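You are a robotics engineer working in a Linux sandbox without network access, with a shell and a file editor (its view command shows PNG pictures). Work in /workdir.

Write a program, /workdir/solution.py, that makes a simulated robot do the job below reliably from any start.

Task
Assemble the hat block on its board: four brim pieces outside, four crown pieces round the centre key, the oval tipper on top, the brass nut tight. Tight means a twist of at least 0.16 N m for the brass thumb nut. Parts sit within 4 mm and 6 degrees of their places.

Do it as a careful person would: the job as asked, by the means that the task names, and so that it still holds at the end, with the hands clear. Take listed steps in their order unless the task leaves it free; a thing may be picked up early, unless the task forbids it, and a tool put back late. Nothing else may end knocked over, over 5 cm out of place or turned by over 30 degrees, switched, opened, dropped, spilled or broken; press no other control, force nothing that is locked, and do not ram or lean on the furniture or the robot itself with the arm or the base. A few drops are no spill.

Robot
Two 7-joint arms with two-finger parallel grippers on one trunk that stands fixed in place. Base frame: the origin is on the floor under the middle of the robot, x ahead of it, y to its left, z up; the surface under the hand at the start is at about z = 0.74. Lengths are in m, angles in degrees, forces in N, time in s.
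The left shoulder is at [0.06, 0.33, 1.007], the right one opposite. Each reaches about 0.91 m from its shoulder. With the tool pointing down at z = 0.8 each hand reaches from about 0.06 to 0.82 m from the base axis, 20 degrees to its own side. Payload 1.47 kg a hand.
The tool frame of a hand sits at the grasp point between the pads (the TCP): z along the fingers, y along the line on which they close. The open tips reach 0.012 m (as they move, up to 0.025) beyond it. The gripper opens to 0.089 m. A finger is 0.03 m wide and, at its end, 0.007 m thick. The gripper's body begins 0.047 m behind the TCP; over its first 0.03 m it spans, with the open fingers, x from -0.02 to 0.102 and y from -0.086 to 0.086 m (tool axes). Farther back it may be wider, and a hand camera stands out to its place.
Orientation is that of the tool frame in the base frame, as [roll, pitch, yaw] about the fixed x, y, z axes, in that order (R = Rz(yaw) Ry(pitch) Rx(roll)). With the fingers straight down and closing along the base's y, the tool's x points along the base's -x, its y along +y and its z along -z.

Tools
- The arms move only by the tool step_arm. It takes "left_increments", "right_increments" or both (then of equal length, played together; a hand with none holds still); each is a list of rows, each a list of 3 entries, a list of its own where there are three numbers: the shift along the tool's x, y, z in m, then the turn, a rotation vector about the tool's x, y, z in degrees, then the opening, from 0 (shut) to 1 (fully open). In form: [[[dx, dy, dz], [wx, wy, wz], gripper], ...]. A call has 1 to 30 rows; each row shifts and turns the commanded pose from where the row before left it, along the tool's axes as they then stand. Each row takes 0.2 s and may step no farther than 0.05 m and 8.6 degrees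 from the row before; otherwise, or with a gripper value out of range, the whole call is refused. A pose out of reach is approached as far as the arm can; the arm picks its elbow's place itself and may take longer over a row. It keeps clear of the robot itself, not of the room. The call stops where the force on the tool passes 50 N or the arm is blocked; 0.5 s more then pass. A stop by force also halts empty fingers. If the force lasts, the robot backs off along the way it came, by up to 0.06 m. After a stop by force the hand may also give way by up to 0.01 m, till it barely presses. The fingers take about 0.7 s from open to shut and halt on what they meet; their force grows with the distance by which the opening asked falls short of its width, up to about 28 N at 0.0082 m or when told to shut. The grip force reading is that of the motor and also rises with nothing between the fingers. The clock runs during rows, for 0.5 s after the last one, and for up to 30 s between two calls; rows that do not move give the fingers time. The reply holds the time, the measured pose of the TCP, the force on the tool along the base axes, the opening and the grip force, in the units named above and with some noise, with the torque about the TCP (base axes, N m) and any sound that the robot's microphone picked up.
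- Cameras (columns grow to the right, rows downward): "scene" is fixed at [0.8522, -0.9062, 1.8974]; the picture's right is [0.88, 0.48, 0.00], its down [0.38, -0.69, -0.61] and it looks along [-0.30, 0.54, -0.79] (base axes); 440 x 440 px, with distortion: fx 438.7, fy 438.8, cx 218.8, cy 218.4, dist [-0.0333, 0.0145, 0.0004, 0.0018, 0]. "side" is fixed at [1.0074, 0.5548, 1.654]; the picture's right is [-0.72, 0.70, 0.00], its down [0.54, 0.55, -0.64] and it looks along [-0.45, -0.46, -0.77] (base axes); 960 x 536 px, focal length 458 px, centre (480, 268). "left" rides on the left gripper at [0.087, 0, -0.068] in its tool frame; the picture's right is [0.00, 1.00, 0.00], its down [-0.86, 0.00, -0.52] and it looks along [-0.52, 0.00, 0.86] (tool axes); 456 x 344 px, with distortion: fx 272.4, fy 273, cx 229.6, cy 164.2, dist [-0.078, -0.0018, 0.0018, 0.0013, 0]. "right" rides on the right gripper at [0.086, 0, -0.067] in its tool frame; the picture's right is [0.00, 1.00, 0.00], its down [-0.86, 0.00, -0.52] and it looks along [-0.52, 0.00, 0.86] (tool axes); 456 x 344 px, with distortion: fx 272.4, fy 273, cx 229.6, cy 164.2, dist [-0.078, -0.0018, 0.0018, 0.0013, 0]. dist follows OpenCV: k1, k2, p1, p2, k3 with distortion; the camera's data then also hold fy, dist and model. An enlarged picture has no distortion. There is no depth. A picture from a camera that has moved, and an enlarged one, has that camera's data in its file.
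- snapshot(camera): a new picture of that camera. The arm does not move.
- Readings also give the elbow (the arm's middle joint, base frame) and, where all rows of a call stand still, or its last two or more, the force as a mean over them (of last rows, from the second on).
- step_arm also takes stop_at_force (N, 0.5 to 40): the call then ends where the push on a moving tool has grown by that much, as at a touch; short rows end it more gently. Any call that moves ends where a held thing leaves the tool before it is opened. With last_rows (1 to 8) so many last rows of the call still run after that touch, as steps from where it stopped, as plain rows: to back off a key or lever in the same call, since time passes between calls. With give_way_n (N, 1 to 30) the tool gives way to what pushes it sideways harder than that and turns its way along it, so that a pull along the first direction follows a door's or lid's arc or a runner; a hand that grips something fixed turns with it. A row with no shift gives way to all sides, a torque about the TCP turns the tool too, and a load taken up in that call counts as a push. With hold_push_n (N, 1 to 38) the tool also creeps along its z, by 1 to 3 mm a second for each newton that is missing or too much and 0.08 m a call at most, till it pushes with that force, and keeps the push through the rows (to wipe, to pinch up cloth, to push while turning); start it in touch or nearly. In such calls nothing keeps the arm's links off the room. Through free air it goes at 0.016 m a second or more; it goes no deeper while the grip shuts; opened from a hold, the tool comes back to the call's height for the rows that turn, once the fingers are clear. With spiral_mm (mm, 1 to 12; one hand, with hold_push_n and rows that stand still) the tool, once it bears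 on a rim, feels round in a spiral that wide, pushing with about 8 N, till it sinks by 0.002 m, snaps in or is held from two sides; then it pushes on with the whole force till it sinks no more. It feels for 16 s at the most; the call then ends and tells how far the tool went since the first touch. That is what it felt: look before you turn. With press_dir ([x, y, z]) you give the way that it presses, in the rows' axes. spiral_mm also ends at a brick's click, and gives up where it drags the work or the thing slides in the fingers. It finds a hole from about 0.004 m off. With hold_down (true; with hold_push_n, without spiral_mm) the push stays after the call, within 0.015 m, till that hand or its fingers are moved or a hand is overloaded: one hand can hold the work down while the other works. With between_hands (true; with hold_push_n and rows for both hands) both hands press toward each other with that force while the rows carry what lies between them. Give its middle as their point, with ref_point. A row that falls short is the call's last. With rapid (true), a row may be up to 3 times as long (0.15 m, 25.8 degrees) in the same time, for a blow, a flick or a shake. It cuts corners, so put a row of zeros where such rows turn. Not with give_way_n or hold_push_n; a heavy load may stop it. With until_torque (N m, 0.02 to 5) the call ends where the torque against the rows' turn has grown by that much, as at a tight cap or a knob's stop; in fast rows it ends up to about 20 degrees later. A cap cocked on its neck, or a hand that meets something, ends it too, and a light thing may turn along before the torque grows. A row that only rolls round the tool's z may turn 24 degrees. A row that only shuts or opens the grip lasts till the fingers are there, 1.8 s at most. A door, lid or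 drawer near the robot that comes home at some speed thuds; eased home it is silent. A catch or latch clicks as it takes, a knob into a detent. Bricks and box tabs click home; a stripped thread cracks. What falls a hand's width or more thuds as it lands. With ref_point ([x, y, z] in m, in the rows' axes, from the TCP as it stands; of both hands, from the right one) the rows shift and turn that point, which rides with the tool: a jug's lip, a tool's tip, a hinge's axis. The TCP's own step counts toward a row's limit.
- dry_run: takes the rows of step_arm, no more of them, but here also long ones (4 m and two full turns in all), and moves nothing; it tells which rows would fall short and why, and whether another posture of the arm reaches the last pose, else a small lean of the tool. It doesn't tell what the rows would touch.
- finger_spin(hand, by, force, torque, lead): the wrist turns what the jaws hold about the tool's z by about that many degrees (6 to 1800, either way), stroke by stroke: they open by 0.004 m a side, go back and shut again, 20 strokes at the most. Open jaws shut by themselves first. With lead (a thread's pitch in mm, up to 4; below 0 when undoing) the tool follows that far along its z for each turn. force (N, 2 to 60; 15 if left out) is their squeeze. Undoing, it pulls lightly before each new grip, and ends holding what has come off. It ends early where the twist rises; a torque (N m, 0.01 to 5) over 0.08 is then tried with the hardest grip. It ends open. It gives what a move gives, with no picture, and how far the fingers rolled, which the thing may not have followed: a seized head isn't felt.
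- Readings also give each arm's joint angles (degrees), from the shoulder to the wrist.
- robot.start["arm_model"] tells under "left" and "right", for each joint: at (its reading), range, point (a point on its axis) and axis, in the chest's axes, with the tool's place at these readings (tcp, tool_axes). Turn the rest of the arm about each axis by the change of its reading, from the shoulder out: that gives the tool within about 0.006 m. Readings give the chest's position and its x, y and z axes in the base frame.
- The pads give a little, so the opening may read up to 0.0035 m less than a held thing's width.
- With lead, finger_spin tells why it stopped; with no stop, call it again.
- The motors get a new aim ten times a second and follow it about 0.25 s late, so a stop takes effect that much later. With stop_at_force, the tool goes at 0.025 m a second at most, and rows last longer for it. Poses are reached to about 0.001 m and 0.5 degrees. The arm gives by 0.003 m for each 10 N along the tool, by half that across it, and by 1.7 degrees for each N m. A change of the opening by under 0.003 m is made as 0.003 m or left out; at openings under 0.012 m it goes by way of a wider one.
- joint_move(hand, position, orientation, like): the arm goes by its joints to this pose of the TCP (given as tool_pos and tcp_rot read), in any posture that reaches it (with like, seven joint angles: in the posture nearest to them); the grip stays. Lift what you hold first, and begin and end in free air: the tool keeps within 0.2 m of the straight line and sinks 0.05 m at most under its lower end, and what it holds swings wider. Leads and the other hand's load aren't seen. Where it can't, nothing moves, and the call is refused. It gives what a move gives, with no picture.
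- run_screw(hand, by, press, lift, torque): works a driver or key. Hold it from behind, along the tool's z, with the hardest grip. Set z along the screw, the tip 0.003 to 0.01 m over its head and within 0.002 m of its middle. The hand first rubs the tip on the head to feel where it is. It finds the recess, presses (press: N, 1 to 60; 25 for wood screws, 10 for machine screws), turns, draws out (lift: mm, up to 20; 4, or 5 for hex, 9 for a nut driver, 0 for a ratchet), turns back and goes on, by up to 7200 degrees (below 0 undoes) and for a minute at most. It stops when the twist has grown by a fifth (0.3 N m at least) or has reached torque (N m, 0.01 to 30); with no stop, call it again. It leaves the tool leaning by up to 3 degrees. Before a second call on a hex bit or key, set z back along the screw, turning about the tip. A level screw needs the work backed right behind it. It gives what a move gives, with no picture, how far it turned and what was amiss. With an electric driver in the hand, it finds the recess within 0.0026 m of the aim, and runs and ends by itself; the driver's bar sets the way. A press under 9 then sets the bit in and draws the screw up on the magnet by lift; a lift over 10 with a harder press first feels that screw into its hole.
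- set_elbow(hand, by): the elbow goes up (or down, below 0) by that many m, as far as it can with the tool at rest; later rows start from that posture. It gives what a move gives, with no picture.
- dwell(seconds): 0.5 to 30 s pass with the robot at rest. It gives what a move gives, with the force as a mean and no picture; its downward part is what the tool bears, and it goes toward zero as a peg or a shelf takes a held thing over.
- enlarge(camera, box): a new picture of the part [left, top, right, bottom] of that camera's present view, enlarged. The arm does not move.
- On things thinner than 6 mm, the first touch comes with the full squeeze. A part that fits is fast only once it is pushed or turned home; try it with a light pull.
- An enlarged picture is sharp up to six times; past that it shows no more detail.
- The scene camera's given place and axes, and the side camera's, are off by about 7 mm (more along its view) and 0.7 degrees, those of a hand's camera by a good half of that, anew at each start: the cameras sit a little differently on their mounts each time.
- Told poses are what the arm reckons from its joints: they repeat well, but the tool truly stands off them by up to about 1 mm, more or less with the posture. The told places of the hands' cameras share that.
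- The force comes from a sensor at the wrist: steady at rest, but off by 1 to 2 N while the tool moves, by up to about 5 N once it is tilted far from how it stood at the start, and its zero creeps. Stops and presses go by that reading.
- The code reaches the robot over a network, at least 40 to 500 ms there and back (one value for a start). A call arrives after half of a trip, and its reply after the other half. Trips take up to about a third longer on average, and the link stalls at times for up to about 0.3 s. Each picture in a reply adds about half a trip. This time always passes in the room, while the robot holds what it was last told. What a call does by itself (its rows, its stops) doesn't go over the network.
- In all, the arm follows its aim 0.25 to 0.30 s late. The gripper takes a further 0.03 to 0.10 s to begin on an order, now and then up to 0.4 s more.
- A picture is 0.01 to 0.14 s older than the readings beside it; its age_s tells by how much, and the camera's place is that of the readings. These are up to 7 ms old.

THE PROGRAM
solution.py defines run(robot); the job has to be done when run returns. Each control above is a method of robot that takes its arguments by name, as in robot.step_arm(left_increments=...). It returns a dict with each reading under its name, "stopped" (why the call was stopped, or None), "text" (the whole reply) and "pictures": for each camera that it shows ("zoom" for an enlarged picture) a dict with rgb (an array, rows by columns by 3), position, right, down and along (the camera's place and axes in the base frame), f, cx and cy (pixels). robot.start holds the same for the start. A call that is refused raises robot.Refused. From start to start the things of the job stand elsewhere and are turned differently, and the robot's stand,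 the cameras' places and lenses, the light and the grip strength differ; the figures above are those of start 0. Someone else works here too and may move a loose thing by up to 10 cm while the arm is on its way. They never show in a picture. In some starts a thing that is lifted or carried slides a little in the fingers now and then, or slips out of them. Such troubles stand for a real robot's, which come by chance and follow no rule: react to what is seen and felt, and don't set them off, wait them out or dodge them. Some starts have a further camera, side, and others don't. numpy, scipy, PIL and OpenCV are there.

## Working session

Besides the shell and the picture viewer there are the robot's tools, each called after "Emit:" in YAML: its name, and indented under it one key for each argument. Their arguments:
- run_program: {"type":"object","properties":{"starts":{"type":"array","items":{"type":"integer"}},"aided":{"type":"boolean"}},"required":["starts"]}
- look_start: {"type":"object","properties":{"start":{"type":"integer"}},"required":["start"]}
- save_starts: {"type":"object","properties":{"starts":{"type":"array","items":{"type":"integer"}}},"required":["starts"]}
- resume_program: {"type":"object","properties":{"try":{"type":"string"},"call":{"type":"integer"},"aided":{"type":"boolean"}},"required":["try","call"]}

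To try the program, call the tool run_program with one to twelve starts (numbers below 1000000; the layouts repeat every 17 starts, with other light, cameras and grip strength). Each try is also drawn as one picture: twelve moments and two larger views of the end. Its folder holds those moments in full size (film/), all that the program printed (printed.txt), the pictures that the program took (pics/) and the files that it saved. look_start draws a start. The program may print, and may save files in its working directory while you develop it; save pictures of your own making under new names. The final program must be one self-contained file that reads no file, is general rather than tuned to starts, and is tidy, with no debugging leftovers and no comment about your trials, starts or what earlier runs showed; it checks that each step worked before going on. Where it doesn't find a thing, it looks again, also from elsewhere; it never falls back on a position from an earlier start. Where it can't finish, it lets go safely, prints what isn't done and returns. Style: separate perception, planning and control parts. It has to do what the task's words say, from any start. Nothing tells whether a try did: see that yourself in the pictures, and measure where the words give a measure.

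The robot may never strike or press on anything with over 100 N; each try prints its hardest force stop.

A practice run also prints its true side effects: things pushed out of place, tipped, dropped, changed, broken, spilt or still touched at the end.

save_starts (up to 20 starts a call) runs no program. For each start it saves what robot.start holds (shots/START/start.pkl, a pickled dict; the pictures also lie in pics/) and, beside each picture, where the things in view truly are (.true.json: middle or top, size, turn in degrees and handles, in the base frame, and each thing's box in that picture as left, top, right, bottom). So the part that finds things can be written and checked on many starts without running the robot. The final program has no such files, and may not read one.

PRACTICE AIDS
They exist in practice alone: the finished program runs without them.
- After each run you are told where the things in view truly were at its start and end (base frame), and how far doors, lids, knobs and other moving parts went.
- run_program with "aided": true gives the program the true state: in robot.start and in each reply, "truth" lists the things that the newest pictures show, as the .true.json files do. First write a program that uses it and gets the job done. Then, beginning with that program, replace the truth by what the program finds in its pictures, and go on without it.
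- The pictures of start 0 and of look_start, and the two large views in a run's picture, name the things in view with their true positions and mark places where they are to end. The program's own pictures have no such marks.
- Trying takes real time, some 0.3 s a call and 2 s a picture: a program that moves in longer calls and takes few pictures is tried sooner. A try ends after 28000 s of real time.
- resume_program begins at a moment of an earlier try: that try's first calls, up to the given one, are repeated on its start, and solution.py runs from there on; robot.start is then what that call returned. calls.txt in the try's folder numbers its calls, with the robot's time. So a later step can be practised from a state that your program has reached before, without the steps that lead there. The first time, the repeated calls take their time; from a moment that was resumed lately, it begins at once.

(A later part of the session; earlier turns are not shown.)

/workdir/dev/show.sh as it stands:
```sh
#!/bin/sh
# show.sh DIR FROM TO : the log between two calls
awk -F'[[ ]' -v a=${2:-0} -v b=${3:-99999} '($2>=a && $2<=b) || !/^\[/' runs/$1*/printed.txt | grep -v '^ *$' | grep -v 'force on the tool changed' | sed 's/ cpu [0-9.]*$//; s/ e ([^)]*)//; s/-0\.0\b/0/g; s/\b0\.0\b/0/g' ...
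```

```bash
cd /workdir; export OMP_NUM_THREADS=1 OPENBLAS_NUM_THREADS=1; (python3 dev/t6.py 0 1 2 5 6 > /tmp/a.txt &) ; python3 dev/t6.py 8 10 11 13 37 > /tmp/b.txt; sleep 10; cat /tmp/a.txt /tmp/b.txt | grep -v '^  cal' | cut -c1-290
```

```text
0
  guess lbp(-1,-5,1) lbp(-2,5,5) lcp(3,2,-5) lcp(-1,-6,3) sbp(-8,1,-3) sbp(-2,5,7)
   13 ?0.28 lbp(-1,1,-0)0.80 lbp(-0,1,-0)0.74 lcp(-0,1,1)0.89 lcp(0,1,-0)0.90 b(-0,1,0)0.57 ck(-0,1,0)0.88 sbp(-0,2,-0)0.75 sbp(-1,2,-0)0.72 scp(-0,1,0)0.88 scp(0,1,1)0.80 t(0,1,1)0.88 tn(-1,-1,-3)0.56 24s
1
  guess lbp(5,10,4) lbp(1,1,-3) lcp(9,-4,4) lcp(24,9,-17) sbp(6,3,-4) sbp(6,7,-2)
   13 lbp(2,-1,0)0.85 ?0.33 lbp(2,-1,0)0.79 lcp(2,-1,-0)0.00 lcp(2,-1,-0)0.00 b(1,-1,-0)0.61 sbp(3,-2,0)0.79 sbp(3,-1,0)0.78 scp(1,0,0)0.88 scp(1,-0,-0)0.89 ck(0,-1,0)0.80 tn(1,-0,1)0.70 t(1,-1,0)0.91 29s
2
  guess lbp(-4,5,2) lbp(0,13,6) lcp(9,-1,6) lcp(-3,-4,-1) sbp(-1,5,3) sbp(4,3,7)
   13 ?0.27 lbp(0,1,1)0.85 lcp(1,0,-0)0.90 lbp(0,0,0)0.76 lcp(1,1,-1)0.87 b(1,0,-0)0.59 ck(1,-0,0)0.88 scp(1,0,0)0.92 sbp(1,0,0)0.74 sbp(1,1,0)0.73 scp(1,-0,-0)0.88 tn(2,0,-3)0.72 t(1,-0,-0)0.91 26s
5
  guess lbp(-4,-3,-2) lbp(-2,7,2) lcp(8,-5,9) lcp(15,0,-12) sbp(0,6,0) sbp(-5,8,5)
   13 ?0.20 lbp(-1,1,-0)0.87 lbp(-1,1,0)0.76 lcp(-1,3,1)0.92 lcp(-1,3,-0)0.91 b(-2,2,0)0.62 sbp(-2,1,1)0.82 sbp(-2,2,-0)0.74 ck(-1,2,0)0.87 scp(-1,2,0)0.90 scp(-1,3,1)0.88 tn(-2,2,-1)0.67 t(-0,2,0)0.91 23s
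6
  guess lbp(-2,7,-4) lbp(-2,5,4) lcp(5,13,-7) lcp(7,-6,13) sbp(1,1,-3) sbp(-2,7,-3)
   13 ?0.33 lbp(-1,1,-0)0.83 lbp(-1,0,-0)0.79 lcp(-1,2,0)0.94 lcp(-1,1,0)0.88 b(-1,0,-0)0.61 sbp(-1,-0,-0)0.82 scp(-1,2,0)0.84 ck(-1,1,-0)0.84 sbp(0,0,0)0.73 scp(-1,1,0)0.88 tn(-2,2,3)0.69 t(-1,1,-0)0.88 23s
8
  guess lbp(-4,1,-1) lbp(-5,3,2) lcp(6,-0,1) lcp(11,-1,5) sbp(-5,6,3) sbp(-7,1,-2)
   13 lbp(-1,-0,1)0.81 ?0.27 lbp(-0,-0,0)0.73 lcp(-0,0,0)0.84 lcp(-0,-0,1)0.84 b(-1,-0,-0)0.57 scp(-1,-0,-0)0.89 ck(-0,0,0)0.86 sbp(-0,-0,0)0.75 scp(-0,-1,0)0.87 sbp(-1,-1,-0)0.70 tn(-1,0,3)0.64 t(-1,-0,-0)0.89 22s
10
  guess lbp(-1,2,-1) lbp(-0,12,-4) lcp(11,2,3) lcp(19,-4,19) sbp(1,3,-4) sbp(4,-2,-2)
   13 lbp(-1,1,1)0.87 ?0.23 lbp(-1,1,0)0.84 lcp(-1,1,0)0.90 lcp(-0,1,1)0.86 b(-1,1,-0)0.61 sbp(-1,0,-0)0.82 sbp(-1,1,-0)0.76 ck(-1,1,0)0.86 scp(-0,1,0)0.78 scp(-1,1,-0)0.86 t(-0,1,0)0.91 tn(-1,1,0)0.63 24s
11
  guess lbp(0,2,1) lbp(-2,3,6) lcp(3,9,-2) lcp(14,10,-14) sbp(-2,-1,-4) sbp(-2,1,2)
   13 ?0.26 lbp(-1,-1,1)0.85 lbp(-1,-1,-0)0.75 lcp(-1,-1,0)0.90 lcp(-0,-0,0)0.92 b(71,29,2)0.46 sbp(-1,-2,0)0.77 ck(-1,-0,0)0.86 sbp(-1,-1,1)0.77 scp(-1,-1,-0)0.93 scp(-1,-1,-0)0.91 tn(-0,0,0)0.68 t(-1,-1,-0)0.92 31s
13
  guess lbp(2,-2,2) lbp(4,1,2) lcp(6,2,-6) lcp(-0,4,-3) sbp(-1,-8,-2) sbp(2,-7,2)
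   13 ?0.25 lcp(-1,-1,-0)0.88 lbp(-0,-1,0)0.75 lbp(0,-1,0)0.73 lcp(-1,-0,0)0.85 b(-0,-1,-0)0.56 sbp(-1,0,-0)0.75 ck(-1,-0,-0)0.86 sbp(0,-1,-0)0.73 scp(-0,-1,-0)0.80 scp(-0,-1,-0)0.87 t(0,-1,-0)0.85 tn(1,-0,-2)0.53 21s
37
  guess lbp(-3,-3,-3) lbp(-3,-4,-4) lcp(-4,-1,-5) lcp(264,981,-179) sbp(1,4,3) sbp(3,5,-2)
   13 ?0.28 lbp(-1,1,0)0.77 lcp(-1,1,-0)0.88 lbp(-1,1,-0)0.70 lcp(-1,0,-0)0.85 b(-1,0,0)0.56 scp(-1,1,-0)0.81 scp(-1,1,-0)0.85 sbp(-1,1,0)0.67 sbp(0,1,0)0.71 ck(-1,0,-0)0.82 t(-0,0,0)0.79 tn(0,-0,2)0.62 22s
```

```bash
cd /workdir; W=900 dev/show.sh 016 495 530 | sed 's/TRUE board.*ck(/ck(/; s/SAY .*tn(/tn(/' | cut -c1-700; echo; W=500 dev/show.sh 015 500 520 | sed 's/TRUE board.*ck(/ck(/' | cut -c1-420
```

```text
[499 877]   held 0.93 (-0.7 1.1 0.3|0.1 -0.4 -0.2)
[499 877]   asm True 0.88 [538.7  71.4 740.5] 92.61 (0 0.4 0|0 0 -0.3) (0.7 -0.4 0|0 0 0.6) (0.6 1.2 0|0 0 0.5)
[499 877]   snug (0 0 0|0 0 0)
[501 881]   feel  (0.9 -0.9 -1.1|-0.3 0.1 0) [ 0.4  0.2 -0.8] 
[503 881]   held 0.93 (-1.0 0.7 0.2|0.1 -0.6 -0.5)
[503 881]   asm True 0.89 [538.6  71.6 740.4] 92.62 (0 0.3 0|0 0 -0.2) (0.7 -0.4 0|0 0 0.6) (0.7 1.2 0|0 0 0.5)
[503 881]   snug (0 0 0|0 0 0)
[504 882]   feel  (-0.2 0 0.1|-0.3 -0.2 -0.3) [ 0.2  0.2 -0.8] 
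[508 888]   square (0.5 0.2 -0.6|-0.4 -0.1 -0.1)
[509 890]   feel  (0.3 0.2 0.6|-0.4 -0.1 -0.1) [ 0.1  0.  -0.5] 
[510 891]   feel TOUCH (0.3 0.2 14.6|-0.4 -0.1 -0.1) [0.1 0.  0.4] [28.3, 33.5, 16.5, 79.6, -10.2, 67.8, -1.1]
[511 922]   spin ['right_tool_pos: [0.5373, 0.0718, 0.9204]', 'right_tcp_rot: [-179.8, -0.6, -73.1]', 'right_wrist_force: [0.2, 0, 0.5]', 'right_ft_torque: [-0.05, 0.03, 0.04]', 'right_finger_gap: 0.0564', 'right_finger_force: 0', 'fingers rolled: 480.0', 'strokes: 4'] None
[512 922] tn(0', '0', '6.4|17', 't0)'] [{'name': 'brass thumb nut', 'centre': [0.537, 0.072, 0.898], 'size': [0.038, 0.038, 0.02], 'yaw': 110.0, 'tilt': 0, 'foot_top_z': [0.888, 0.908]}]
[513 960]   spin ['right_tool_pos: [0.5377, 0.0723, 0.9193]', 'right_tcp_rot: [179.1, -0.8, -13.9]', 'right_wrist_force: [0.4, -0.2, 0.1]', 'right_ft_torque: [-0.01, 0.07, 0.03]', 'right_finger_gap: 0.0571', 'right_finger_force: 0', 'fingers rolled: 480.0', 'strokes: 4'] None
[514 960] tn(0', '0', '4.4|77', 't0)'] [{'name': 'brass thumb nut', 'centre': [0.537, 0.072, 0.896], 'size': [0.038, 0.038, 0.02], 'yaw': -10.0, 'tilt': 0, 'foot_top_z': [0.886, 0.906]}]
[515 1000]   spin ['right_tool_pos: [0.5367, 0.0723, 0.9175]', 'right_tcp_rot: [178.5, 0.5, 46.1]', 'right_wrist_force: [0.4, 0, 0.2]', 'right_ft_torque: [-0.04, 0.07, 0.02]', 'right_finger_gap: 0.0568', 'right_finger_force: 0.1', 'fingers rolled: 480.0', 'strokes: 5'] None
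[516 1000] tn(0', '0', '2.4|-39', 't0)'] [{'name': 'brass thumb nut', 'centre': [0.537, 0.072, 0.894], 'size': [0.038, 0.038, 0.02], 'yaw': -126.0, 'tilt': 0, 'foot_top_z': [0.884, 0.904]}]
[517 1031]   spin ['right_tool_pos: [0.5375, 0.0724, 0.9162]', 'right_tcp_rot: [179.3, -1.5, -73.7]', 'right_wrist_force: [0, -0.5, 0.2]', 'right_ft_torque: [0.04, 0.01, 0.02]', 'right_finger_gap: 0.0564', 'right_finger_force: 0', 'fingers rolled: 480.0', 'strokes: 4'] None
[518 1031] tn(0', '0', '1.4|28', 't0)'] [{'name': 'brass thumb nut', 'centre': [0.537, 0.072, 0.893], 'size': [0.038, 0.038, 0.02], 'yaw': 121.0, 'tilt': 0, 'foot_top_z': [0.883, 0.903]}]
[519 1077]   stopped finger_spin the twist at the wrist rose to the torque asked for
[519 1077]   spin ['right_tool_pos: [0.5378, 0.0726, 0.9157]', 'right_tcp_rot: [179.5, 1.1, 46.3]', 'right_wrist_force: [0.6, -0.3, 0.2]', 'right_ft_torque: [0.01, 0.12, 0.02]', 'right_finger_gap: 0.0551', 'right_finger_force: 0.1', 'fingers rolled: 412.0', 'strokes: 5', 'stopped: the twist at the wrist rose to the torque asked for'] the twist at the wrist rose to the torque asked for
[520 1077] tn(0', '0', '-0.6|-32', 't0)'] [{'name': 'brass thumb nut', 'centre': [0.537, 0.072, 0.891], 'size': [0.038, 0.038, 0.02], 'yaw': 61.0, 'tilt': 0, 'foot_top_z': [0.881, 0.901]}]
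[521 1079]   gap 50.0 -> 50.5 [ 0.6 -0.4  0.2]
[522 1082]   feel  (-0.8 -0.2 0.2|0 0 0.1) [ 0.3 -0.2  0.2] 
[523 1082] ck(0 0 -0.8|0 t0) t(-1.1 -0.9 -0.7|0 t0) tn(0 0 -0.6|-32 t0)
[524 1085] END ck(0 0 -0.8|0 t0) t(-1.1 -0.9 -0.7|0 t0) tn(0 0 -0.6|-32 t0)

[501 880]   feel  (-0.4 -0.9 -0.5|-0.1 0.3 -0.2) [ 0.1 -0.1 -0.5] 
[503 880]   held 0.69 (-8.8 0.2 8.5|1.4 -3.9 0)
[503 880]   asm True 0.87 [538.5  72.1 740.7] 92.59 (-0.1 0.4 0|0 0 -0.3) (0.7 -0.4 0|0 0 0.5) (0.5 1.2 0|0 0 0.4)
[503 880]   snug (0 0 0|0 0 0)
[504 882]   feel  (0.3 0.6 -0.7|-0.3 0.6 -0.2) [-0.2  0.2 -1.2] 
[508 888]   square (0.1 0.4 -0.2|-0.2 0.5 -0.3)
[509 889]   feel  (0 -0.4 0.2|-0.2 0.5 -0.3) [ 0.3  0.2 -0.6] 
[510 892]   feel TOUCH (-0.1 0.2 7.2|-0.3 0.6 -0.3) [0.5 0.2 0.9] [28.4, 32.2, 16.1, 82.1, -10.5, 63.5, -0.9]
[511 924]   stopped finger_spin the grip shut on nothing
[511 924]   spin ['right_tool_pos: [0.5433, 0.0727, 0.9278]', 'right_tcp_rot: [178.0, -2.9, 57.1]', 'right_wrist_force: [0, 0.1, 0.7]', 'right_ft_torque: [-0.05, 0.02, 0.03]', 'right_finger_gap: 0', 'right_finger_force: 15.8', 'fingers rolled: 350.0', 'strokes: 3', 'stopped: the grip shut on nothing'] the grip shut on nothing
[511 924] SAY time: 923.5
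left_tool_pos: [0.2699, 0.5801, 1.1004]
left_tcp_rot: [179.9, 0.2, 49.9]
left_wrist_force: [-0.7, 0, -0.1]
left_mean force: [-0.79, -0.06, -0.08]
left_ft_torque: [-0.01, -0.09, 0.01]
left_finger_gap: 0.0581
left_finger_force: 0
left_joint angles: [-50.4, -28.8, 0.2, 122.0, 0.2, 86.9, -0.3]
left_elbow: [-0.0002, 0.2568, 1.2889]
right_tool_pos: [0.5433, 0.0727, 0.9278]
right_tcp_rot: [178.0, -2.9, 57.1]
right_wrist_force: [0, 0.1, 0.7]
right_mean force: [0.13, 0.07, 0.54]
right_ft_torque: [-0.05, 0.02, 0.03]
right_finger_gap: 0
right_finger_force: 15.8
right_joint angles: [27.5, 31.4, 16.9, 82.7, -11.0, 64.1, -10.7]
right_elbow: [0.226, -0.2259, 1.231]
chest position: [-0.0001, 0, 1.0069]
chest axes: [[1.0, 0, 0], [0, 1.0, 0], [0, 0, 1.0]]
fingers rolled: 350.0
strokes: 3
stopped: the grip shut on nothing
[512 926]   stopped finger_spin the jaws are shut, and hold nothing
[512 926]   spin ['right_tool_pos: [0.5433, 0.0727, 0.9278]', 'right_tcp_rot: [178.0, -2.9, 57.1]', 'right_wrist_force: [0.2, 0.1, 0.5]', 'right_ft_torque: [-0.05, 0.05, 0.04]', 'right_finger_gap: 0', 'right_finger_force: 15.5', 'fingers rolled: 0', 'strokes: 0', 'stopped: the jaws are shut, and hold nothing'] the jaws are shut, and hold nothing
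[512 926] SAY time: 925.7
left_tool_pos: [0.2699, 0.5801, 1.1004]
left_tcp_rot: [179.9, 0.2, 49.9]
left_wrist_force: [-0.8, -0.1, -0.2]
left_mean force: [-0.76, -0.09, -0.06]
left_ft_torque: [0.02, -0.11, 0.01]
left_finger_gap: 0.0581
left_finger_force: 0
left_joint angles: [-50.4, -28.8, 0.2, 122.0, 0.2, 86.9, -0.3]
left_elbow: [-0.0002, 0.2568, 1.2889]
right_tool_pos: [0.5433, 0.0727, 0.9278]
right_tcp_rot: [178.0, -2.9, 57.1]
right_wrist_force: [0.2, 0.1, 0.5]
right_mean force: [0.1, 0.08, 0.55]
right_ft_torque: [-0.05, 0.05, 0.04]
right_finger_gap: 0
right_finger_force: 15.5
right_joint angles: [27.5, 31.4, 16.9, 82.7, -11.0, 64.1, -10.7]
right_elbow: [0.226, -0.2259, 1.231]
chest position: [-0.0001, 0, 1.0069]
chest axes: [[1.0, 0, 0], [0, 1.0, 0], [0, 0, 1.0]]
fingers rolled: 0
strokes: 0
stopped: the jaws are shut, and hold nothing
[513 928]   stopped finger_spin the jaws are shut, and hold nothing
[513 928]   spin ['right_tool_pos: [0.5433, 0.0728, 0.9278]', 'right_tcp_rot: [178.0, -2.9, 57.1]', 'right_wrist_force: [0.2, 0.2, 0.6]', 'right_ft_torque: [-0.07, 0.06, 0.03]', 'right_finger_gap: 0', 'right_finger_force: 15.3', 'fingers rolled: 0', 'strokes: 0', 'stopped: the jaws are shut, and hold nothing'] the jaws are shut, and hold nothing
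[513 928] SAY time: 927.9
left_tool_pos: [0.2699, 0.5801, 1.1004]
left_tcp_rot: [179.9, 0.2, 49.9]
left_wrist_force: [-0.7, -0.1, -0.1]
left_mean force: [-0.76, -0.1, -0.08]
left_ft_torque: [0, -0.1, 0.01]
left_finger_gap: 0.0581
left_finger_force: 0.1
left_joint angles: [-50.4, -28.8, 0.2, 122.0, 0.2, 86.9, -0.3]
left_elbow: [-0.0002, 0.2568, 1.2889]
right_tool_pos: [0.5433, 0.0728, 0.9278]
right_tcp_rot: [178.0, -2.9, 57.1]
right_wrist_force: [0.2, 0.2, 0.6]
right_mean force: [0.12, 0.1, 0.56]
right_ft_torque: [-0.07, 0.06, 0.03]
right_finger_gap: 0
right_finger_force: 15.3
right_joint angles: [27.5, 31.4, 16.9, 82.7, -11.0, 64.1, -10.7]
right_elbow: [0.226, -0.2259, 1.231]
chest position: [-0.0001, 0, 1.0069]
chest axes: [[1.0, 0, 0], [0, 1.0, 0], [0, 0, 1.0]]
fingers rolled: 0
strokes: 0
stopped: the jaws are shut, and hold nothing
[514 929]   gap 50.0 -> 49.5 [0.2 0.  0.5]
[515 932]   feel  (0 0.5 -0.1|0.1 -0.1 0) [-0.2 -0.2  0. ] 
[516 932] ck(0 0 -0.8|0 t0) t(-1.1 -0.9 -0.7|0 t0) tn(24.4 -12.3 -0.4|32 t0)
[517 936] END ck(0 0 -0.8|0 t0) t(-1.1 -0.9 -0.7|0 t0) tn(24.4 -12.3 -0.4|32 t0)
```

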